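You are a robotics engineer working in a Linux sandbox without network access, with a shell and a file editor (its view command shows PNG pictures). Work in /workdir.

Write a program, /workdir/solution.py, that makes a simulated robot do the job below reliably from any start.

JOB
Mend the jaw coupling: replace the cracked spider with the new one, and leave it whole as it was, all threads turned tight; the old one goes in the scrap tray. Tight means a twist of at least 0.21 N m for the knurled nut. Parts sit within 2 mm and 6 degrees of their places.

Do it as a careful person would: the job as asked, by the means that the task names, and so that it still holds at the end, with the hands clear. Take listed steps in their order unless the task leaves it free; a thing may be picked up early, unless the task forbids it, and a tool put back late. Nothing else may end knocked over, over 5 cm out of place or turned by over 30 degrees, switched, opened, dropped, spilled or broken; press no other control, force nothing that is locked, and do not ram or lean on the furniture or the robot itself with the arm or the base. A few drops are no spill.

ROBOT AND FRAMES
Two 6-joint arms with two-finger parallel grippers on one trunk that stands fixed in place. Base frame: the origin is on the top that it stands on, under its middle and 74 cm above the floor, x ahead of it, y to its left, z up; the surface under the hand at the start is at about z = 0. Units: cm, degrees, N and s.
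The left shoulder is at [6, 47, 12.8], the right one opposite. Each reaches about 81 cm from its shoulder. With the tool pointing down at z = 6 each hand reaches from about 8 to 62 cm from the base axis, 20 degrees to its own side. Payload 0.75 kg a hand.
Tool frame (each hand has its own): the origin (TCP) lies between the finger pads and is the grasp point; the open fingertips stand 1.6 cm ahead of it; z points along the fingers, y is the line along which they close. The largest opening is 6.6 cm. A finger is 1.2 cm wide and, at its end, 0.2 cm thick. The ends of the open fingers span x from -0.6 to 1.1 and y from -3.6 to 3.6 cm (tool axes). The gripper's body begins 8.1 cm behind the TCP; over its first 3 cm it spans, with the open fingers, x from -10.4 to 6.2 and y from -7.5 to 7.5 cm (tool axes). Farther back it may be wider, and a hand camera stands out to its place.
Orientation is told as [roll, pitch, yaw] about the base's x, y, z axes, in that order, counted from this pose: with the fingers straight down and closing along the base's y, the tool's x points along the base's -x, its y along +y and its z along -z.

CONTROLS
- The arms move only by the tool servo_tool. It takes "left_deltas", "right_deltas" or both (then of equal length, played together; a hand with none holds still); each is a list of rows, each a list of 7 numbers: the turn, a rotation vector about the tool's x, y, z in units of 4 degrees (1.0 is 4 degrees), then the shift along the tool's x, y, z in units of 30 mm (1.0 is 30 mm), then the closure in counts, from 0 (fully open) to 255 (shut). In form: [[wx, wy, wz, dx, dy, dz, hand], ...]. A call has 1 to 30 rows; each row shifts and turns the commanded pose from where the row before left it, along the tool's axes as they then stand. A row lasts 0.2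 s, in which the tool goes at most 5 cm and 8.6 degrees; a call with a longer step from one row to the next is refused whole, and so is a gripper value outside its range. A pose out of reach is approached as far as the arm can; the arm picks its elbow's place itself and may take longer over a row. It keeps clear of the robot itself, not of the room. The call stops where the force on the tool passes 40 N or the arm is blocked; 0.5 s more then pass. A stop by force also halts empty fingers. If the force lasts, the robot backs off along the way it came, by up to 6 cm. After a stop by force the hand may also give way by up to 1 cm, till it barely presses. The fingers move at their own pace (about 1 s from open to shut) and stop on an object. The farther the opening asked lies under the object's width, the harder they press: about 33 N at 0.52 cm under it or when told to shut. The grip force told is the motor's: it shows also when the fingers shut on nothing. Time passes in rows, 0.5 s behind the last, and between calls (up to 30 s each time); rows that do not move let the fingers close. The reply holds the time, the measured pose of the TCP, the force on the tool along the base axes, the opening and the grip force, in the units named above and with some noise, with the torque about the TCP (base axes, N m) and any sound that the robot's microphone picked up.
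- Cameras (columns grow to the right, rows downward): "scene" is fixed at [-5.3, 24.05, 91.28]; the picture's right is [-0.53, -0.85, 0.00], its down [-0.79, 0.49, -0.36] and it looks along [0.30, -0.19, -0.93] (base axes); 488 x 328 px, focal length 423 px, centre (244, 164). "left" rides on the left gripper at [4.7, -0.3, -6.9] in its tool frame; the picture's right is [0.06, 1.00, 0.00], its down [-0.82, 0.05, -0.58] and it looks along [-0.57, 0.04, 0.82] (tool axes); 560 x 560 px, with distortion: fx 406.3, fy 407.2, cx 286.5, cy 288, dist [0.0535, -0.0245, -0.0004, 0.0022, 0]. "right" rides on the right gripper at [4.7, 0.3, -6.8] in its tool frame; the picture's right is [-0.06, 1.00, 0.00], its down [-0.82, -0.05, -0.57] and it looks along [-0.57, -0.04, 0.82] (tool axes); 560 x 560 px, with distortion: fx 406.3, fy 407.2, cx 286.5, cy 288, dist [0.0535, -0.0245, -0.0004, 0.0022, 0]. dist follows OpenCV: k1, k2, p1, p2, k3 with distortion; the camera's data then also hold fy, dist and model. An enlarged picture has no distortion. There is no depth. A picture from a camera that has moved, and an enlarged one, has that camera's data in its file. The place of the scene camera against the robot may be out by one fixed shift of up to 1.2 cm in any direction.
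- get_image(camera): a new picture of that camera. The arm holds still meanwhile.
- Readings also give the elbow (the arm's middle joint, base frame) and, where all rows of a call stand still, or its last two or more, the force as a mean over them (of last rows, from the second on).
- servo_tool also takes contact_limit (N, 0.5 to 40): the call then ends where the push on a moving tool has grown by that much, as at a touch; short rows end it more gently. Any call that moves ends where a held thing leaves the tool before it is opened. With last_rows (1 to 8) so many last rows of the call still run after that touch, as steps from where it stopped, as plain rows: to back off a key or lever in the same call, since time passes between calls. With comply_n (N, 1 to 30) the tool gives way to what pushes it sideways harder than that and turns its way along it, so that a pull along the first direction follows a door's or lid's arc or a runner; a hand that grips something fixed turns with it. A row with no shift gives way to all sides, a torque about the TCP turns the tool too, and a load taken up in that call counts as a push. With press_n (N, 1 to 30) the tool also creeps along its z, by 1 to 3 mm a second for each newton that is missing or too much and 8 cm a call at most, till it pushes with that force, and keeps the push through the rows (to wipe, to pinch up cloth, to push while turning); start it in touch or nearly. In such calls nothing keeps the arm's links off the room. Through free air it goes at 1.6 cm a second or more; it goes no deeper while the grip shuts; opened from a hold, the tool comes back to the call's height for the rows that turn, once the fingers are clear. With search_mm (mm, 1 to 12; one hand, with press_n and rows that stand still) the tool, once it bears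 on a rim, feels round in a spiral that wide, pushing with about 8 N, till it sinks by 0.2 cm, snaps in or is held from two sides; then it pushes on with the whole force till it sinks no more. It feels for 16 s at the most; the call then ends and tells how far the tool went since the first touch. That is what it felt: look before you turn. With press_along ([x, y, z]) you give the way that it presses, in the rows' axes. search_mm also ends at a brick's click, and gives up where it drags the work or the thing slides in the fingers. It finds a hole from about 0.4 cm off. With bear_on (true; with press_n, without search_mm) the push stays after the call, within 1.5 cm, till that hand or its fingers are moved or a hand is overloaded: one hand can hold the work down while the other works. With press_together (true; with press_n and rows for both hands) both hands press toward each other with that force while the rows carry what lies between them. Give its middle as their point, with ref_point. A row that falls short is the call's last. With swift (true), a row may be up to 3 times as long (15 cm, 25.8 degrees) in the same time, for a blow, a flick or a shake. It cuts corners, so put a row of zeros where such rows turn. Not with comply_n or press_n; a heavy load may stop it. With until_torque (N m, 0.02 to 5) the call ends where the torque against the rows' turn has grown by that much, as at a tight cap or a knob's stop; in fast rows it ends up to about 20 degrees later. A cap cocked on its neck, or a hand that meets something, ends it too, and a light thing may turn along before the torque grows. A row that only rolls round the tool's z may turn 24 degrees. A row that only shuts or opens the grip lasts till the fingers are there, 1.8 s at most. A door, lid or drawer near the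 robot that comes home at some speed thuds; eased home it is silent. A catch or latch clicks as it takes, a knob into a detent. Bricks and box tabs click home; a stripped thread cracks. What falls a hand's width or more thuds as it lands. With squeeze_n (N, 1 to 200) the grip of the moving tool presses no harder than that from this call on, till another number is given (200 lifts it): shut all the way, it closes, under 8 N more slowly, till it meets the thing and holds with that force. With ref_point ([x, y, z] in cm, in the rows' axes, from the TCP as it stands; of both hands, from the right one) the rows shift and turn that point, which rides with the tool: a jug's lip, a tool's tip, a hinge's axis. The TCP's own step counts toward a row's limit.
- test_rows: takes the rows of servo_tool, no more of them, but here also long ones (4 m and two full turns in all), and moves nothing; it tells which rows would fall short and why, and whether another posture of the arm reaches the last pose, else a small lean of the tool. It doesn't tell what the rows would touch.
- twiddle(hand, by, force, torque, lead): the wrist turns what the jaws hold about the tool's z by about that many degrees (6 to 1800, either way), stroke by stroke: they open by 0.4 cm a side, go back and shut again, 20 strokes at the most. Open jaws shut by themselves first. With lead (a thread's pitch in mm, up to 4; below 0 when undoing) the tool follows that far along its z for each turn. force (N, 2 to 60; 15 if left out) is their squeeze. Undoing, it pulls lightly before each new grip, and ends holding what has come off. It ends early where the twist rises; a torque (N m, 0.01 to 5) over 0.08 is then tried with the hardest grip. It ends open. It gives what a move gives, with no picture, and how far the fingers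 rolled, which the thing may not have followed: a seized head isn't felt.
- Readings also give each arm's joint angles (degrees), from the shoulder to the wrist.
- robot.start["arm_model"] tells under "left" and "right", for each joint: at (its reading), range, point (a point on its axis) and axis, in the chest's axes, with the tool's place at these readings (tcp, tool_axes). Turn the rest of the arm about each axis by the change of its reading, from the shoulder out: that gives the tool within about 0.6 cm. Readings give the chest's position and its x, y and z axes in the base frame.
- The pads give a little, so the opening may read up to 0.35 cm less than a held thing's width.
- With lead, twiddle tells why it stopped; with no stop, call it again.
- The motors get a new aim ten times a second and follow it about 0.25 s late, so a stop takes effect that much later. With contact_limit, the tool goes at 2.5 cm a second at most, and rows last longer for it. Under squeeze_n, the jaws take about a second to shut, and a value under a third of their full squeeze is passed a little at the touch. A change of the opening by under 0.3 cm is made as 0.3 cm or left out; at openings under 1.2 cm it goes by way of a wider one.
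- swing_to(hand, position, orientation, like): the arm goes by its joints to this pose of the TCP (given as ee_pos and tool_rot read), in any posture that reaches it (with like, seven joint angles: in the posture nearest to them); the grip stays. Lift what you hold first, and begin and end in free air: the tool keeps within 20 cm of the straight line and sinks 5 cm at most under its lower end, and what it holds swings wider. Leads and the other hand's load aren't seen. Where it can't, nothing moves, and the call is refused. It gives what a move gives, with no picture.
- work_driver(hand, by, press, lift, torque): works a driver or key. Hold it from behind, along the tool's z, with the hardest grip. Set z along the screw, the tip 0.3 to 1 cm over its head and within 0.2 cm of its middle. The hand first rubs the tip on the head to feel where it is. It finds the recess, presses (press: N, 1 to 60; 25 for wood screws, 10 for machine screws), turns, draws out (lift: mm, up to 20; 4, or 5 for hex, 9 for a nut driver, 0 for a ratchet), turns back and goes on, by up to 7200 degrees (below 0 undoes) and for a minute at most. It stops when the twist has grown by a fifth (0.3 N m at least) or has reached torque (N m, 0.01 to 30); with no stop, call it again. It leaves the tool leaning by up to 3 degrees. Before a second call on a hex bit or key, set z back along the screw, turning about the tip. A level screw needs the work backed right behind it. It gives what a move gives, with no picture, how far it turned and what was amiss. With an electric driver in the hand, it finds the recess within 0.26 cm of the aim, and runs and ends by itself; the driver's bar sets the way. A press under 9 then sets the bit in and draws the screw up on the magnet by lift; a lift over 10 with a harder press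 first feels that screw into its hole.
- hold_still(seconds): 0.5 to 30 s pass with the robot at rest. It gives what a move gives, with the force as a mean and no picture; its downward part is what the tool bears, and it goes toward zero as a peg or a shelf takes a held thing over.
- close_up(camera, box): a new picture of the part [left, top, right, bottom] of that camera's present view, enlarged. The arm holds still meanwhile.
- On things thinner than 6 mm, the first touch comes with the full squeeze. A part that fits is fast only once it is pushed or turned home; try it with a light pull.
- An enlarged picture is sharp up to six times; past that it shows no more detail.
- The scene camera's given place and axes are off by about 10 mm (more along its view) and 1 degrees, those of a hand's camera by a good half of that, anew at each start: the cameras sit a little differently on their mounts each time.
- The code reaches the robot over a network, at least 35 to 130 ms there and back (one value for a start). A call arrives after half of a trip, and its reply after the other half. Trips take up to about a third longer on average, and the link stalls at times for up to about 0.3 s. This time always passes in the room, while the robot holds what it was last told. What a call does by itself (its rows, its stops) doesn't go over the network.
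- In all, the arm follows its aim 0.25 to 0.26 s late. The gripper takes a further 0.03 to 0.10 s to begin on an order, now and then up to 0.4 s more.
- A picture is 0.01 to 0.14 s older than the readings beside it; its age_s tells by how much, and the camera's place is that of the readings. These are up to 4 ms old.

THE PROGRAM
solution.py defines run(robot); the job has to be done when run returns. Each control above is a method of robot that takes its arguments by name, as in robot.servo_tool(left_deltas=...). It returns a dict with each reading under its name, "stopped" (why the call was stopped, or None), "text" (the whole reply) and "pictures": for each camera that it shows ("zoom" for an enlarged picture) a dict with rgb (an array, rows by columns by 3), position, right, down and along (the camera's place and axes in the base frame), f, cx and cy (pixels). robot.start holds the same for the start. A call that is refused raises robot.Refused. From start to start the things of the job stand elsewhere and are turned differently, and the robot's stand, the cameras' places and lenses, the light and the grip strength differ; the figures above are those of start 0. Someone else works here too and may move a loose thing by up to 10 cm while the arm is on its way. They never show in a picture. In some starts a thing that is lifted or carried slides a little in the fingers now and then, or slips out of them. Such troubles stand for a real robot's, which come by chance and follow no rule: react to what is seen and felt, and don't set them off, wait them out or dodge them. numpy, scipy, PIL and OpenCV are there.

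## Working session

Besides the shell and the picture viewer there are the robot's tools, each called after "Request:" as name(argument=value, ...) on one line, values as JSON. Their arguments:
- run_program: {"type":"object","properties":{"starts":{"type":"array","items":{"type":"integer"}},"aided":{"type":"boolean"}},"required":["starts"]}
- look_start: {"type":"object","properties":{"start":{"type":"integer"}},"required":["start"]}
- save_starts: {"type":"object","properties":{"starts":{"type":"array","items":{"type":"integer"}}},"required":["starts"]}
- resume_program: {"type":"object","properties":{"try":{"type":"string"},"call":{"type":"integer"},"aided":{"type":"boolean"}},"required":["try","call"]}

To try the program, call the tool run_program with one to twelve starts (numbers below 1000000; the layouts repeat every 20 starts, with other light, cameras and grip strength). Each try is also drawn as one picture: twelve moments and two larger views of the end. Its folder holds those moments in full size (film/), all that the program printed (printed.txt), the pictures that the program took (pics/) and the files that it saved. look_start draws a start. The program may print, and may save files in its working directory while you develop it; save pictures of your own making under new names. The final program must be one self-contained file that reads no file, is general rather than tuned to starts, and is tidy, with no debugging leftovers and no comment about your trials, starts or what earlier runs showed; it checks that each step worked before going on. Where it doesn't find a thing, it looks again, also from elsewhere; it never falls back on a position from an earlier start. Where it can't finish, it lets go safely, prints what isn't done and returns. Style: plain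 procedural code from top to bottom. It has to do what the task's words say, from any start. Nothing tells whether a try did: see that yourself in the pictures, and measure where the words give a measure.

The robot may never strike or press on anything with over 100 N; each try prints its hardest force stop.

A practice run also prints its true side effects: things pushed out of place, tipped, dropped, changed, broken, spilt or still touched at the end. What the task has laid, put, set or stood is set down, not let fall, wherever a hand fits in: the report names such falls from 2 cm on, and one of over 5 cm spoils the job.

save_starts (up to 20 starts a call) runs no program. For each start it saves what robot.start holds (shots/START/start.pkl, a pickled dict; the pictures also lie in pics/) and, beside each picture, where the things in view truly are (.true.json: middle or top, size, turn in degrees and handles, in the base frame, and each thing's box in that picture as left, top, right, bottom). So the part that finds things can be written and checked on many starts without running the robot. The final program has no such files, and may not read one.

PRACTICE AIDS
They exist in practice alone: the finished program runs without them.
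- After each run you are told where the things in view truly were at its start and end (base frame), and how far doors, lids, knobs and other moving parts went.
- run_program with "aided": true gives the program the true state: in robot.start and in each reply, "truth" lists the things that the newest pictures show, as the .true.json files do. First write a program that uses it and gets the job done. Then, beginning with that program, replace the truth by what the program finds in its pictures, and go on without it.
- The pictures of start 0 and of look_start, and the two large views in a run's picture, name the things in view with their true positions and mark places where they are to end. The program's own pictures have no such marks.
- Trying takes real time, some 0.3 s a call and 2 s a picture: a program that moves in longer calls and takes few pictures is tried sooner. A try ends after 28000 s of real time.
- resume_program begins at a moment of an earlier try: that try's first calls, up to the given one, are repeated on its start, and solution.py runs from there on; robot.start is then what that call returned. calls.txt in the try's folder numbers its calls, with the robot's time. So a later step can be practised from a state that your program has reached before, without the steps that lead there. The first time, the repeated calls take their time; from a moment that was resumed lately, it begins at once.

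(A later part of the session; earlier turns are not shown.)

```bash
cd /workdir && cat src/f_task.py; cat dev/hooks.py dev/lk.py dev/x1.py
```

```text
# ---------------------------------------------------------------- choosing arm, place and turn

def by_nearness(point):
    return sorted(world["arms"], key=lambda arm: apart(arm["shoulder"], point))


def stretch(arm, point):
    """How far out a place is for an arm; the coupling counts for more, as it is high."""
    return apart(arm["shoulder"], point) - (0 if apart(point, world["fixture"][:3, 3]) < 1.5 else 3.5)


def arm_for(source, target):
    """The arm that best reaches both places, or else the first."""
    best = min(world["arms"], key=lambda arm: max(stretch(arm, source), stretch(arm, target)))
    if max(stretch(best, source), stretch(best, target)) < 57.3:
        return best
    return by_nearness(source)[0]


def lean_for(arm, *places):
    """A far place is reached with the fingers leaning outward."""
    return float(np.clip(max(2.5 * (stretch(arm, place) - 50) * (stretch(arm, place) < 58) for place in places), 0, 18))


def box_points(half_x, half_y, z, spacing=1.5):
    xs, ys = [np.linspace(-half, half, int(2 * half / spacing) + 2) for half in (half_x, half_y)]
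    return np.array([(x, y, z) for x in xs for y in ys])


def obstacles(part):
    """Points on the tops of everything that the hand must keep clear of."""
    fixture, rim = world["fixture"], box_points(*TRAY_HALF, TRAY_RIM)
    points = [world["tall"] + [0, 0, 30], ring(5.0, 30), apply(fixture, ring(2.9, STUD_TOP)),
              apply(fixture, box_points(BLOCK_HALF, BLOCK_HALF, BLOCK_TOP)),
              apply(fixture, box_points(PLATE_HALF, PLATE_HALF, PLATE_TOP)),
              apply(world["poses"]["tray"], rim[(np.abs(rim[:, :2]) == TRAY_HALF).any(1)])]
    for other in (NUT, HUB, OLD, NEW):
        if other is not part and other["name"] in world["poses"]:
            points.append(apply(world["poses"][other["name"]], ring(other["radius"], 0, 12)))
    return np.vstack(points)


def roomiest(arm, part, hands):
    """Of those poses of the hand, the one that keeps best clear and turns the wrist least."""
    things = obstacles(part)
    if apart(hands[0][:3, 3], world["fixture"][:3, 3]) < 1.5:
        things = things[things[:, 2] > 20]
    hull = np.vstack([box_points(8.3, 7.5, -8.1, 3.0) - [2.1, 0, 0], box_points(2.5, 3, -4.5, 3.0) + [5.5, 0, 0]]
                     + [[(x, side * y, z)] * 4 for side in (1, -1) for x in (-0.6, 1.1)
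                        for y, z in ((3.6, 1.6), (4.9, -1.5), (6.5, -4.5))])

    def cost(hand):
        points = apply(hand, hull)
        gaps = np.where(things[:, 2] > points[:, 2:] - 0.3, apart(points[:, None], things), 9).min(1)
        twist = abs(wrap(yaw_of(hand) - bearing(arm, hand[:3, 3])))
        high = shift(z=3) @ hand
        return ((np.maximum(2.5 - gaps, 0) ** 2).sum() + (twist / 60) ** 2 + 100 * (twist > 160)
                + 20 * apart(within_reach(arm, high)[:3, 3], high[:3, 3]))

    return min(hands, key=cost)


def free_spot(part, arms):
    """A bare place near the coupling that those arms reach."""
    room = cv2.distanceTransform(np.uint8(world["free"]), cv2.DIST_L2, 5)
    things = obstacles(part)
    gaps = apart(CELLS[:, :, None], things)
    to_fixture = apart(CELLS, world["fixture"][:3, 3])
    shortfalls = [5.5 - room, 6.5 - gaps.min(2), 11 - gaps[:, :, things[:, 2] > 20].min(2), 14.5 - to_fixture]
    for arm in arms:
        out = apart(CELLS, arm["shoulder"])
        shortfalls += [out - (50 if len(arms) == 1 else 55), 28 - out, 3 * (out - 59)]
    cost = to_fixture + sum((np.maximum(shortfall, 0) * 2) ** 2 for shortfall in shortfalls)
    return CELLS.reshape(-1, 3)[cost.argmin()]


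# ---------------------------------------------------------------- picking up and setting down

def grasp_pose(part, M, yaw, lean):
    """The hand on a part, about at that yaw; a spider is taken by two opposite legs."""
    twist = yaw - heading(M[:3, 0])
    if part["legs"]:
        twist -= wrap(twist - 30, 60)
    return M @ hand_pose((0, 0, 0.009 * lean - part["grip"]), twist, lean) @ shift(-0.2, 0, -1.0)


def guesses(part):
    """Where the part was last seen, then the shaft if it was near, then all that looks like it."""
    last = world["poses"].get(part["name"])
    turned = np.eye(4) if last is None else frame(upright(last)[:3, :3])
    if last is not None:
        yield last if on_shaft(last) else shift(last[0, 3], last[1, 3], min(last[2, 3], part["height"] + 1)) @ turned
        if apart(last[:3, 3], world["fixture"][:3, 3]) < 8:
            yield shift(*world["fixture"][:2, 3], part["seat"]) @ turned
    for view in lookouts():
        for M in blobs(view, part["colour"], part["radius"], part["height"], 0.0 if part is HUB else part["height"])[:2]:
            yield M @ turned


def hover_over(part, target):
    """Find a part and stop over it, with the arm that suits the way to the target."""
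    for guess in guesses(part):
        for _ in range(4):
            arm = use(arm_for(guess[:3, 3], target))
            arm["lean"] = lean_for(arm, guess[:3, 3], target)
            yaws = bearing(arm, guess[:3, 3]) + np.arange(-180, 180, 15)
            hand = roomiest(arm, part, [grasp_pose(part, upright(guess), yaw, arm["lean"]) for yaw in yaws])
            travel(arm, shift(z=3.5 if on_shaft(guess) else 6.5) @ hand)
            M = see_part(arm, part, guess)
            if M is None:
                break
            turned_by = wrap(heading(M[:3, 0]) - heading(guess[:3, 0]), 60)
            if apart(M[:3, 3], guess[:3, 3]) < 2 and abs(turned_by) < 10:
                return arm, M
            guess = M
    raise Unfinished(f"the {part['name']} is nowhere to be seen")


def pick_up(arm, part, M):
    yaw = yaw_of(true_pose(arm))
    for above in (part["grip"] + 1.4, 0, 0, 0):
        goal = shift(z=above) @ grasp_pose(part, M, yaw, arm["lean"])
        if above == 0 and true_pose(arm)[2, 3] > goal[2, 3] + 1:
            settle(arm, shift(z=true_pose(arm)[2, 3] - goal[2, 3]) @ goal, 0.1)
            if not climb(arm, goal[2, 3] + 0.1, step=0.7):
                raise Mishap(f"the fingers met something beside the {part['name']}")
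        settle(arm, goal, 0.15 if above else 0.05)
        seen = see_part(arm, part, M)
        if seen is None or apart(seen[:3, 3], M[:3, 3]) > 1.5:
            raise Mishap(f"the {part['name']} is no longer where it was")
        M = seen
        error = difference(true_pose(arm), grasp_pose(part, M, yaw, arm["lean"]))
        if above == 0 and np.linalg.norm(error[3:]) < 0.13:
            break
    set_opening(arm, 0)
    if abs(arm["opening"] + 0.1 - 2 * part["radius"]) > 0.35:
        raise Mishap(f"the fingers did not close properly on the {part['name']}")
    arm["holds"], arm["in_hand"] = part, inverse(true_pose(arm)) @ M
    arm["in_hand"][1, 3] = 0
    if not on_shaft(M):
        move(arm, shift(z=4) @ true_pose(arm), pace=1.0)
    elif not climb(arm, true_pose(arm)[2, 3] + STUD_TOP + part["height"] + 0.8 - M[2, 3], give=1.6):
        let_go(arm)
        raise Mishap(f"the {part['name']} does not come off")


def let_go(arm):
    """Open the fingers and draw them up out of the way."""
    part, arm["holds"] = arm["holds"], None
    if part:
        world["poses"][part["name"]] = upright(true_pose(arm) @ arm["in_hand"])
    set_opening(arm, WIDE_OPEN)
    if true_pose(arm)[2, 3] < 15:
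        move(arm, shift(z=3) @ true_pose(arm), pace=1.0)


def holding_at(arm, point, yaw):
    """The pose of the hand that has the held part upright at a point, with that yaw of its own."""
    return shift(*point) @ turn("z", yaw) @ inverse(arm["in_hand"])


def held_pose(arm):
    return true_pose(arm) @ arm["in_hand"]


def set_down(arm, place, floor=0.0):
    """Lower the held part till it stands, and let go. Tells whether the place was free."""
    part = arm["holds"]
    rest = np.r_[place[:2], floor + part["height"]]
    hand = roomiest(arm, part, [holding_at(arm, rest, yaw) for yaw in range(0, 360, 15)])
    yaw = heading((hand @ arm["in_hand"])[:3, 0])
    travel(arm, shift(z=4) @ hand)
    see_in_hand(arm)
    settle(arm, holding_at(arm, rest + [0, 0, 3.5], yaw), 0.2)
    climb(arm, holding_at(arm, rest, yaw)[2, 3] - 2.0)
    if held_pose(arm)[2, 3] > rest[2] + 1.1:
        move(arm, shift(z=4) @ true_pose(arm))
        return False
    let_go(arm)
    return True


def put_aside(arm, arms):
    """Set the held part down on the bare table, in reach of those arms."""
    for _ in range(4):
        spot = free_spot(arm["holds"], arms)
        if set_down(arm, spot):
            return
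        world["free"] &= apart(CELLS, spot) > 3
    raise Unfinished(f"there is no free place for the {arm['holds']['name']}")


def put_in_tray(arm):
    for _ in range(5):
        tray = world["poses"]["tray"]
        yaw = bearing(arm, tray[:3, 3])
        travel(arm, hand_pose(apply(shift(*tray[:2, 3]) @ turn("z", yaw), [-5, 0, 14]), yaw))
        seen = see_tray(see_in_hand(arm), tray)
        if seen is None:
            break
        world["poses"]["tray"] = seen
        if stretch(arm, seen[:3, 3]) > 57.3:
            return put_aside(arm, world["arms"])
        if apart(seen[:3, 3], tray[:3, 3]) < 2.5 and set_down(arm, seen[:3, 3], TRAY_FLOOR):
            return
    put_aside(arm, [arm])
    if not any(note_tray(view) for view in lookouts()):
        raise Unfinished("the scrap tray is nowhere to be seen")


def centre_over_stud(arm, point, yaw):
    """Bring the held part to a point over the stud, looking until it is there."""
    for _ in range(4):
        settle(arm, holding_at(arm, point, yaw), 0.04)
        anchor(arm, see_in_hand(arm), world["open_face"])
        if apart(held_pose(arm)[:3, 3], point) < 0.07 and tilt_of(held_pose(arm)) < 0.8:
            return


def put_on_shaft(arm):
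    """Slide the held part down the shaft, turning it a little where its jaws or legs do not mesh."""
    part = arm["holds"]
    axis = world["fixture"][:3, 3]
    period, twists, meshes_at = {
        NUT["name"]: (10, [], NUT_SEAT + THREAD_LENGTH),
        HUB["name"]: (120, [0, 7, -7, 15, 23, 31, 39, 47, 55, 63, -15, -23, -31, -39, -47], SPIDER_SEAT + HUB["height"]),
    }.get(part["name"], (60, [0, 4, -4, 8, -8], JAW_TOP + NEW["height"]))
    clear, entry = STUD_TOP + part["height"] + 0.8, STUD_TOP + part["bore"] + 0.4
    yaw = min(world["seat_yaw"] + np.arange(0, 360, period),
              key=lambda yaw: abs(wrap(yaw_of(holding_at(arm, axis, yaw)) - bearing(arm, axis))))

    def lower_to(z, **options):
        return climb(arm, true_pose(arm)[2, 3] + z - held_pose(arm)[2, 3], **options)

    travel(arm, holding_at(arm, axis + [0, 0, clear + 0.7], yaw))
    anchor(arm, see_in_hand(arm), world["open_face"])
    settle(arm, holding_at(arm, axis + [0, 0, clear], yaw), 0.15)
    for aside in np.vstack([np.zeros((2, 3)), ring(0.13, 0, 5), ring(0.26, 0, 7)]):
        centre_over_stud(arm, axis + aside + [0, 0, entry], yaw)
        if lower_to(meshes_at + 0.35, give=0.9):
            break
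        lower_to(entry, give=1.6)
    else:
        lower_to(clear, give=1.6)
        put_aside(arm, [arm])
        raise Mishap(f"the {part['name']} does not go over the stud")
    for twist in twists:
        held = held_pose(arm)
        wanted = shift(*held[:3, 3]) @ turn("z", yaw + twist) @ inverse(arm["in_hand"])
        nudge(arm, difference(true_pose(arm), wanted))
        lower_to(part["seat"] - 0.5, give=0.7, step=0.4)
        if held_pose(arm)[2, 3] < part["seat"] + 0.45:
            break
        lower_to(meshes_at + 0.3, give=1.6)
    else:
        lower_to(meshes_at - 0.5, step=0.3)
    let_go(arm)


def bring(part, target, has_arrived, deliver):
    """Fetch a part from wherever it is and deliver it, till it is seen to have arrived. A part
    that no one arm can take all the way is handed on by way of the table."""
    for _ in range(10):
        try:
            arm, M = hover_over(part, target())
            if has_arrived(M):
                return arm
            if part is NUT and on_shaft(M):
                unscrew(arm)
                arm, M = hover_over(part, target())
            pick_up(arm, part, M)
            if stretch(arm, target()) < 57.3:
                deliver(arm)
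            else:
                put_aside(arm, world["arms"])
        except Mishap as mishap:
            recover(mishap)
    raise Unfinished(f"the {part['name']} could not be brought to its place")


def recover(mishap):
    print(f"Trying again: {mishap}.")
    for arm in world["arms"]:
        if arm["holds"]:
            put_aside(arm, [arm])
        elif arm["closure"] or true_pose(arm)[2, 3] < 15:
            let_go(arm)


# ---------------------------------------------------------------- the nut

def roll(arm, angle, pace=20.0, **options):
    """Turn the wrist alone, counterclockwise as seen from above."""
    count = int(np.ceil(abs(angle) / pace)) + 1
    return send(arm, [np.array([0, 0, -angle / count / 4, 0, 0, 0])] * count, **options)


def grip_nut(arm, twist):
    """Shut the fingers on the nut, on its axis, with the wrist at that twist. Gives the nut's height."""
    axis = world["fixture"][:3, 3]
    yaw = bearing(arm, axis) + twist
    height = world["poses"][NUT["name"]][2, 3]
    if true_pose(arm)[2, 3] > height + 1.5:
        settle(arm, hand_pose(axis + [0, 0, height + 2.0], yaw_of(true_pose(arm))), 0.1)
        if not climb(arm, height + 0.8):
            raise Mishap("the fingers met something beside the nut")
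    set_opening(arm, 2 * NUT["radius"] + 1.5)
    roll(arm, twist - wrap(yaw_of(true_pose(arm)) - bearing(arm, axis)))
    M = see_part(arm, NUT, world["poses"][NUT["name"]])
    if M is None or not on_shaft(M):
        raise Mishap("the nut is not on the stud")
    settle(arm, hand_pose(axis + [0, 0, M[2, 3] + 1.0 - NUT["grip"]], yaw), 0.07)
    set_opening(arm, 0)
    if abs(arm["opening"] + 0.1 - 2 * NUT["radius"]) > 0.35:
        raise Mishap("the fingers did not close properly on the nut")
    return M[2, 3]


def unscrew(arm):
    for _ in range(14):
        height = grip_nut(arm, -150)
        roll(arm, 300, pace=15)
        if height > NUT_SEAT + THREAD_LENGTH - 0.1:
            break
    set_opening(arm, 2 * NUT["radius"] + 1.5)
    roll(arm, -150)
    let_go(arm)


def screw_down(arm):
    for _ in range(14):
        height = grip_nut(arm, 150)
        nudge(arm, np.array([0, 0, 0, 0, 0, -0.15]))
        reply = roll(arm, -300, pace=12, until_torque=0.12)
        if reply["stopped"]:
            break
    grip_nut(arm, 60)
    reply = world["robot"].twiddle(hand=arm["side"], by=180, force=30, torque=TIGHT, lead=1.25)
    take_readings(arm, reply)
    arm["aim"] = arm["read"]
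    let_go(arm)


# ---------------------------------------------------------------- the job

def at_coupling():
    return world["fixture"][:3, 3]


def lies_aside(M):
    return M[2, 3] < 4.5 and apart(M[:3, 3], at_coupling()) > 9


def in_tray(M):
    return (np.abs(apply(inverse(world["poses"]["tray"]), M[:3, 3])[:2]) < np.subtract(TRAY_HALF, 1.5)).all()


def sits_below(height):
    return lambda M: on_shaft(M) and M[2, 3] < height


def get_ready():
    world["arms"] = [make_arm("right"), make_arm("left")]
    for arm in world["arms"]:
        calibrate_camera(arm)
    find_fixture()
    survey()
    for part in (NUT, HUB, OLD):
        world["poses"][part["name"]] = world["fixture"] @ shift(z=part["seat"])


def take_off(part):
    world["open_face"] = part["rests_on"] if part is NUT else SPIDER_SEAT
    bring(part, at_coupling, lies_aside, lambda arm: put_aside(arm, [arm]))


def scrap_old_spider():
    def tray():
        return world["poses"]["tray"][:3, 3]

    _, M = hover_over(OLD, tray())
    fixture_yaw = heading(world["fixture"][:3, 0])
    world["slot_yaw"] = fixture_yaw + 30 * round((heading(M[:3, 0]) - fixture_yaw) / 30)
    bring(OLD, tray, in_tray, put_in_tray)


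def put_on(part, yaw, height):
    world["open_face"], world["seat_yaw"] = part["rests_on"], yaw
    return bring(part, at_coupling, sits_below(height), put_on_shaft)


def run(robot):
    world.clear()
    world.update(robot=robot, arms=[], poses={})
    get_ready()
    take_off(NUT)
    take_off(HUB)
    scrap_old_spider()
    put_on(NEW, world["slot_yaw"], SPIDER_SEAT + 0.3)
    put_on(HUB, heading(world["fixture"][:3, 0]), HUB_SEAT + 0.3)
    arm = put_on(NUT, 0, NUT_SEAT + THREAD_LENGTH + 0.35)
    screw_down(arm)
    use(None)


# ======== DEV HOOKS
import pickle as _pk, traceback as _tb, time as _time
np.set_printoptions(suppress=True, linewidth=200)
_D = dict(n=0, t=0, looks=[], truth=None, depth=0, calls=0)
def _f(M):
    if M is None: return 'None'
    return f"{M[:3,3].round(2)} yaw {heading(M[:3,0]):.1f} tilt {tilt_of(M):.1f}"
def _log(*a): print(f"[{_D['calls']} {_D['t']:.0f}s]" + ' ' * _D['depth'], *a)
def _truth(name):
    key = {'nut': 'knurled nut', 'upper hub': 'upper coupling hub', 'tray': 'scrap tray'}.get(name, name)
    for t in _D['truth'] or []:
        if t['name'] == key: return f"TRUE {t['centre']} {t['yaw']} {t['tilt']}"
    return ''
class _Robot:
    def __init__(s, r): s.r = r; s.start = r.start; s.Refused = r.Refused
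    def __getattr__(s, k):
        def call(**kw):
            rep = getattr(s.r, k)(**kw); _D['calls'] += 1
            _D['t'] = rep.get('time', _D['t'])
            if rep.get('pictures'):
                _D['truth'] = rep.get('truth'); _D['pic'] = list(rep['pictures'].values())[0]
            extra = [l for l in rep['text'].split('\n') if not l.startswith(('left_', 'right_', 'time', 'chest', 'left joints', 'right joints'))]
            if k not in ('get_image', 'close_up') and (rep.get('stopped') or k != 'servo_tool' or 'reach' in rep['text'] or 'eard' in rep['text'] or 'ound' in rep['text']):
                _log('!!', k, rep.get('stopped'), extra)
            _D['rep'] = rep
            return rep
        return call
def _wrap(name, before=None, after=None):
    fn = globals()[name]
    def w(*a, **k):
        c0 = _D['calls']
        if before: _log(name, before(*a, **k)); _D['depth'] += 1
        try: r = fn(*a, **k)
        finally:
            if before: _D['depth'] -= 1
        if after:
            s = after(r, _D['calls'] - c0, *a, **k)
            if s is not None: _log(name, '->', s)
        return r
    globals()[name] = w
def _look_after(v, n, arm):
    p = {k: x for k, x in _D['pic'].items() if k != 'rgb'}
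    p['png'] = cv2.imencode('.png', _D['pic']['rgb'])[1]
    _D['looks'].append(dict(call=_D['calls'], pic=p, arm={k: (x.copy() if hasattr(x, 'copy') else x) for k, x in arm.items()}, truth=_D['truth'],
                            face=world.get('open_face'), fixture=world.get('fixture'), poses=dict(world['poses'])))
_wrap('look', after=_look_after)
_q = []
_fit0 = fit
def fit(*a, **k):
    r = _fit0(*a, **k); _q.append(r[1]); return r
def _qs():
    s = f"q {max(_q):.2f}/{len(_q)}" if _q else ''; _q.clear(); return s
def _err(arm, goal):
    e = difference(true_pose(arm), goal); return f"{e[3:].round(2)} {np.degrees(e[:3]).round(1)}"
_wrap('calibrate_camera', after=lambda r, n, arm: (arm['side'], _qs(), difference(arm['given_mount'], arm['mount']).round(3).tolist()))
_wrap('fit_fixture', after=lambda r, n, v, s, face, d: f"{_qs()} " + ('None' if r is None else f"{_f(r @ shift(z=12.6))}"))
_wrap('meet_fixture', before=lambda arm, g: (arm['side'], _f(g)), after=lambda r, n, arm, g: (r, arm['offset'].round(2).tolist(), np.degrees(difference(np.eye(4), arm['skew'])[:3]).round(1).tolist()))
_wrap('see_part', after=lambda r, n, arm, part, g: f"{part['name']} {_qs()} {_f(r)} {_truth(part['name'])}")
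_wrap('see_in_hand', after=lambda r, n, arm: f"{_qs()} {arm['in_hand'][:3,3].round(2)} at {_f(held_pose(arm))} {_truth(arm['holds']['name'])}")
_wrap('see_tray', after=lambda r, n, v, g: f"{_f(r)} {_truth('tray')}")
_wrap('settle', after=lambda r, n, arm, goal, *a, **k: f"n={n} {_err(arm, goal)}" + (f" band {np.degrees(arm['band']).round(2)}" if n > 4 else '') if n > 3 or _V else None)
_wrap('climb', after=lambda r, n, arm, h, **k: f"{r} n={n} to {h:.2f} at {true_pose(arm)[:3,3].round(2)}" + (f" part {_f(held_pose(arm))}" if arm['holds'] else ''))
_wrap('survey', after=lambda r, n: ({k: _f(M) for k, M in world['poses'].items()}, len(world['tall'])))
_wrap('free_spot', after=lambda r, n, *a: r)
_wrap('roll', after=lambda r, n, arm, angle, *a, **k: f"{angle:.0f} q6 {arm['joints'][6]} op {arm['opening']} T {r[arm['side'] + '_torque']} F {r[arm['side'] + '_ft_force']} at {true_pose(arm)[:3,3].round(2)}" if arm['closure'] == 255 else None)
_wrap('hover_over', before=lambda part, t: part['name'], after=lambda r, n, part, t: f"{r[0]['side']} yaw {yaw_of(true_pose(r[0])):.0f} lean {r[0]['lean']:.0f}")
_wrap('pick_up', before=lambda arm, part, M: part['name'], after=lambda r, n, arm, *a: f"opening {arm['opening']}")
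for _n in ('put_on_shaft', 'put_in_tray', 'unscrew', 'screw_down'): _wrap(_n, before=lambda arm: arm['side'])
_wrap('set_down', before=lambda arm, p, *a: p.round(1))
def _ckpt(*a, **k):
    _pk.dump({k: x for k, x in world.items() if k != 'robot'}, open(f"ckpt_{_D['calls']}.pkl", 'wb')); return 'CKPT'
for _n in ('take_off', 'scrap_old_spider', 'put_on', 'screw_down'): _wrap(_n, before=_ckpt)
_V = True
_run0 = run
def _restore(robot, path):
    world.clear(); world.update(_pk.load(open(path, 'rb'))); world['robot'] = robot
    for arm in world['arms']:
        if arm['holds']: arm['holds'] = [p for p in (NUT, HUB, OLD, NEW) if p['name'] == arm['holds']['name']][0]
def run(robot):
    robot = _Robot(robot)
    try: (globals().get('_experiment') or _run0)(robot)
    except Exception: print(_tb.format_exc())
    finally:
        _pk.dump(_D['looks'], open('looks.pkl', 'wb')); _ckpt(); _log('end; cpu', round(_time.process_time()))
def _resume(robot, run, ckpt, call=None):
    import glob
    d = glob.glob(f'/workdir/runs/{run:03d}_*')[0]
    _restore(robot, f'{d}/ckpt_{ckpt}.pkl'); _D['calls'] = call or ckpt
    robot.start = dict(robot.start); robot.start.setdefault('chest position', [0, 0, 12.8])
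    if call:
        l = [l for l in _pk.load(open(d + '/looks.pkl', 'rb')) if l['call'] == call][0]
        arm = [a for a in world['arms'] if a['side'] == l['arm']['side']][0]
        arm.update(l['arm']); world.update(poses=l['poses'], open_face=l['face'])
        if arm['holds']: arm['holds'] = [p for p in (NUT, HUB, OLD, NEW) if p['name'] == arm['holds']['name']][0]
        return arm
"""helpers for offline work on looks.pkl"""
import pickle,time,sys
for f in ('a_head','a_const','b_geom','c_pics','d_motion','e_look','f_task'): exec(open(f'/workdir/src/{f}.py').read())
np.set_printoptions(suppress=True,linewidth=200)
import glob
def load(run):
    L=pickle.load(open(glob.glob(f'/workdir/runs/{run:03d}_*')[0]+'/looks.pkl','rb'))
    return {l['call']:l for l in L}
def view_of(l):
    pic=dict(l['pic'],rgb=cv2.imdecode(l['pic']['png'],1));arm=dict(l['arm'])
    if arm['holds']: arm['holds']=[p for p in (NUT,HUB,OLD,NEW) if p['name']==arm['holds']['name']][0]
    world.update(fixture=l['fixture'],open_face=l['face'],poses=dict(l['poses']))
    tool=true_pose(arm);view=make_view(pic,tool@arm['mount'],arm['balance'])
    return arm,without(view,finger_covers(view,tool,arm['opening']))
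def img(view,gamma=0.8): return (np.clip(view['rgb'],0,1)**gamma*255).astype(np.uint8).copy()
def draw(view,M,outline_from,im=None,col=(255,0,255)):
    if im is None: im=img(view)
    o=outline_from(apply(inverse(M),view['camera'][:3,3]));uv=project(view,apply(M,o[:,:3]))
    for p,b in zip(uv,sample(view['blind'],uv,1)):
        if not b: cv2.circle(im,tuple(int(round(x)) for x in p),1,col,-1)
    return im
def show(ims,cols,size):
    ims=[cv2.resize(i,(size,size*i.shape[0]//i.shape[1]),interpolation=cv2.INTER_AREA if size<i.shape[1] else cv2.INTER_CUBIC) for i in ims]
    H=max(i.shape[0] for i in ims);ims=[np.vstack([i,np.zeros((H-i.shape[0],size,3),np.uint8)]) for i in ims]
    while len(ims)%cols: ims.append(ims[0]*0)
    cv2.imwrite('/workdir/pics/t.png',np.vstack([np.hstack(ims[i:i+cols]) for i in range(0,len(ims),cols)])[...,::-1])
def fmt(M): return 'None' if M is None else f"{M[:3,3].round(2)} yaw {heading(M[:3,0]):.1f} tilt {tilt_of(M):.1f}"
if __name__=='__main__':
    L=load(int(sys.argv[1]));ims=[]
    for c in sys.argv[4:]:
        im=img(view_of(L[int(c)])[1]);cv2.putText(im,c,(5,25),0,0.9,(255,0,255),2);ims.append(im)
    show(ims,int(sys.argv[2]),int(sys.argv[3]))
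def _experiment(robot):
    arm=_resume(robot,11,318,398)
    for k in range(2):
        set_opening(arm,0);print('closed',arm['opening'],_D['rep']['left_finger_force'],_D['rep']['left_ft_force'],_D['t']);look(arm)
        send(arm,[np.zeros(6)]*3);print('later',arm['opening']);look(arm)
        set_opening(arm,6.6);M=see_part(arm,OLD,world['poses'][OLD['name']])
        settle(arm,grasp_pose(OLD,M,yaw_of(true_pose(arm)),0))
        if k==0: send(arm,[np.zeros(6)],squeeze_n=15);arm['closure']=255;send(arm,[np.zeros(6)]*6,squeeze_n=15);print('soft',arm['opening']);look(arm);set_opening(arm,6.6,squeeze_n=200)
    move(arm,shift(z=8)@true_pose(arm))
    az=bearing(arm,arm['read'][:3,3]);W=turn('z',az)[:3,:3];log=[]
    for name,v in (('tang',W[:,1]),('rad',W[:,0]),('up',W[:,2])):
        for s in [1]*8+[-1]*12+[0,0]:
            send(arm,rows_for(arm,np.r_[0,0,0,v*0.15*s]))
            log.append((name,s,arm['aim'].copy(),arm['read'].copy(),jacobian(arm),_D['rep']['left_ft_force']))
    _pk.dump((W,log),open('log.pkl','wb'))
```

```bash
cd /workdir; ls runs; cat runs/012_start3/printed.txt; cat runs/012_start3/calls.txt | tail -110 | head -30; nproc
```

```text
002_start1
003_start8
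004_start0
005_start6
006_start6
007_start6
008_start6
009_start6
010_start6
011_start3
012_start3
closed 4.05 29.6 [0.8, -2.4, 0.7] 460.7
later 4.05
[404 464s] see_part -> cracked spider q 0.88/1 [17.29 22.11  1.58] yaw 29.8 tilt 0.5 TRUE [16.9, 21.4, 0.8] -59.0 0
[408 467s] settle -> n=4 [-0.   -0.01 -0.08] [0.1 0.2 0.3]
soft 4.7
closed 4.03 29.9 [-0.2, 2.5, 0.1] 473.4
later 4.03
[418 476s] see_part -> cracked spider q 0.88/1 [17.41 22.03  1.57] yaw 30.4 tilt 0.4 TRUE [17.0, 21.4, 0.8] -59.0 0
[424 481s] settle -> n=6 [ 0.01 -0.26  0.12] [-0.  -0.3  0.1] band [0.23 0.5  0.36 0.23 0.08 0.06]
[491 535s] end; cpu 1
382 445.7 s get_image
383 447.9 s servo_tool
384 448.7 s servo_tool
385 448.8 s get_image
386 449.7 s servo_tool
387 450.7 s servo_tool
388 451.6 s servo_tool
389 452.9 s servo_tool
390 453.6 s servo_tool
391 454.4 s servo_tool
392 455.4 s servo_tool
393 456.2 s servo_tool
394 456.9 s servo_tool
395 457.0 s get_image
396 457.9 s servo_tool
397 458.9 s servo_tool
398 459.0 s get_image
399 460.7 s servo_tool
400 460.8 s get_image
401 462.0 s servo_tool
402 462.1 s get_image
403 463.5 s servo_tool
404 463.6 s get_image
405 464.5 s servo_tool
406 465.3 s servo_tool
407 466.1 s servo_tool
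408 466.8 s servo_tool
409 467.6 s servo_tool
410 470.0 s servo_tool
411 470.1 s get_image
2
```

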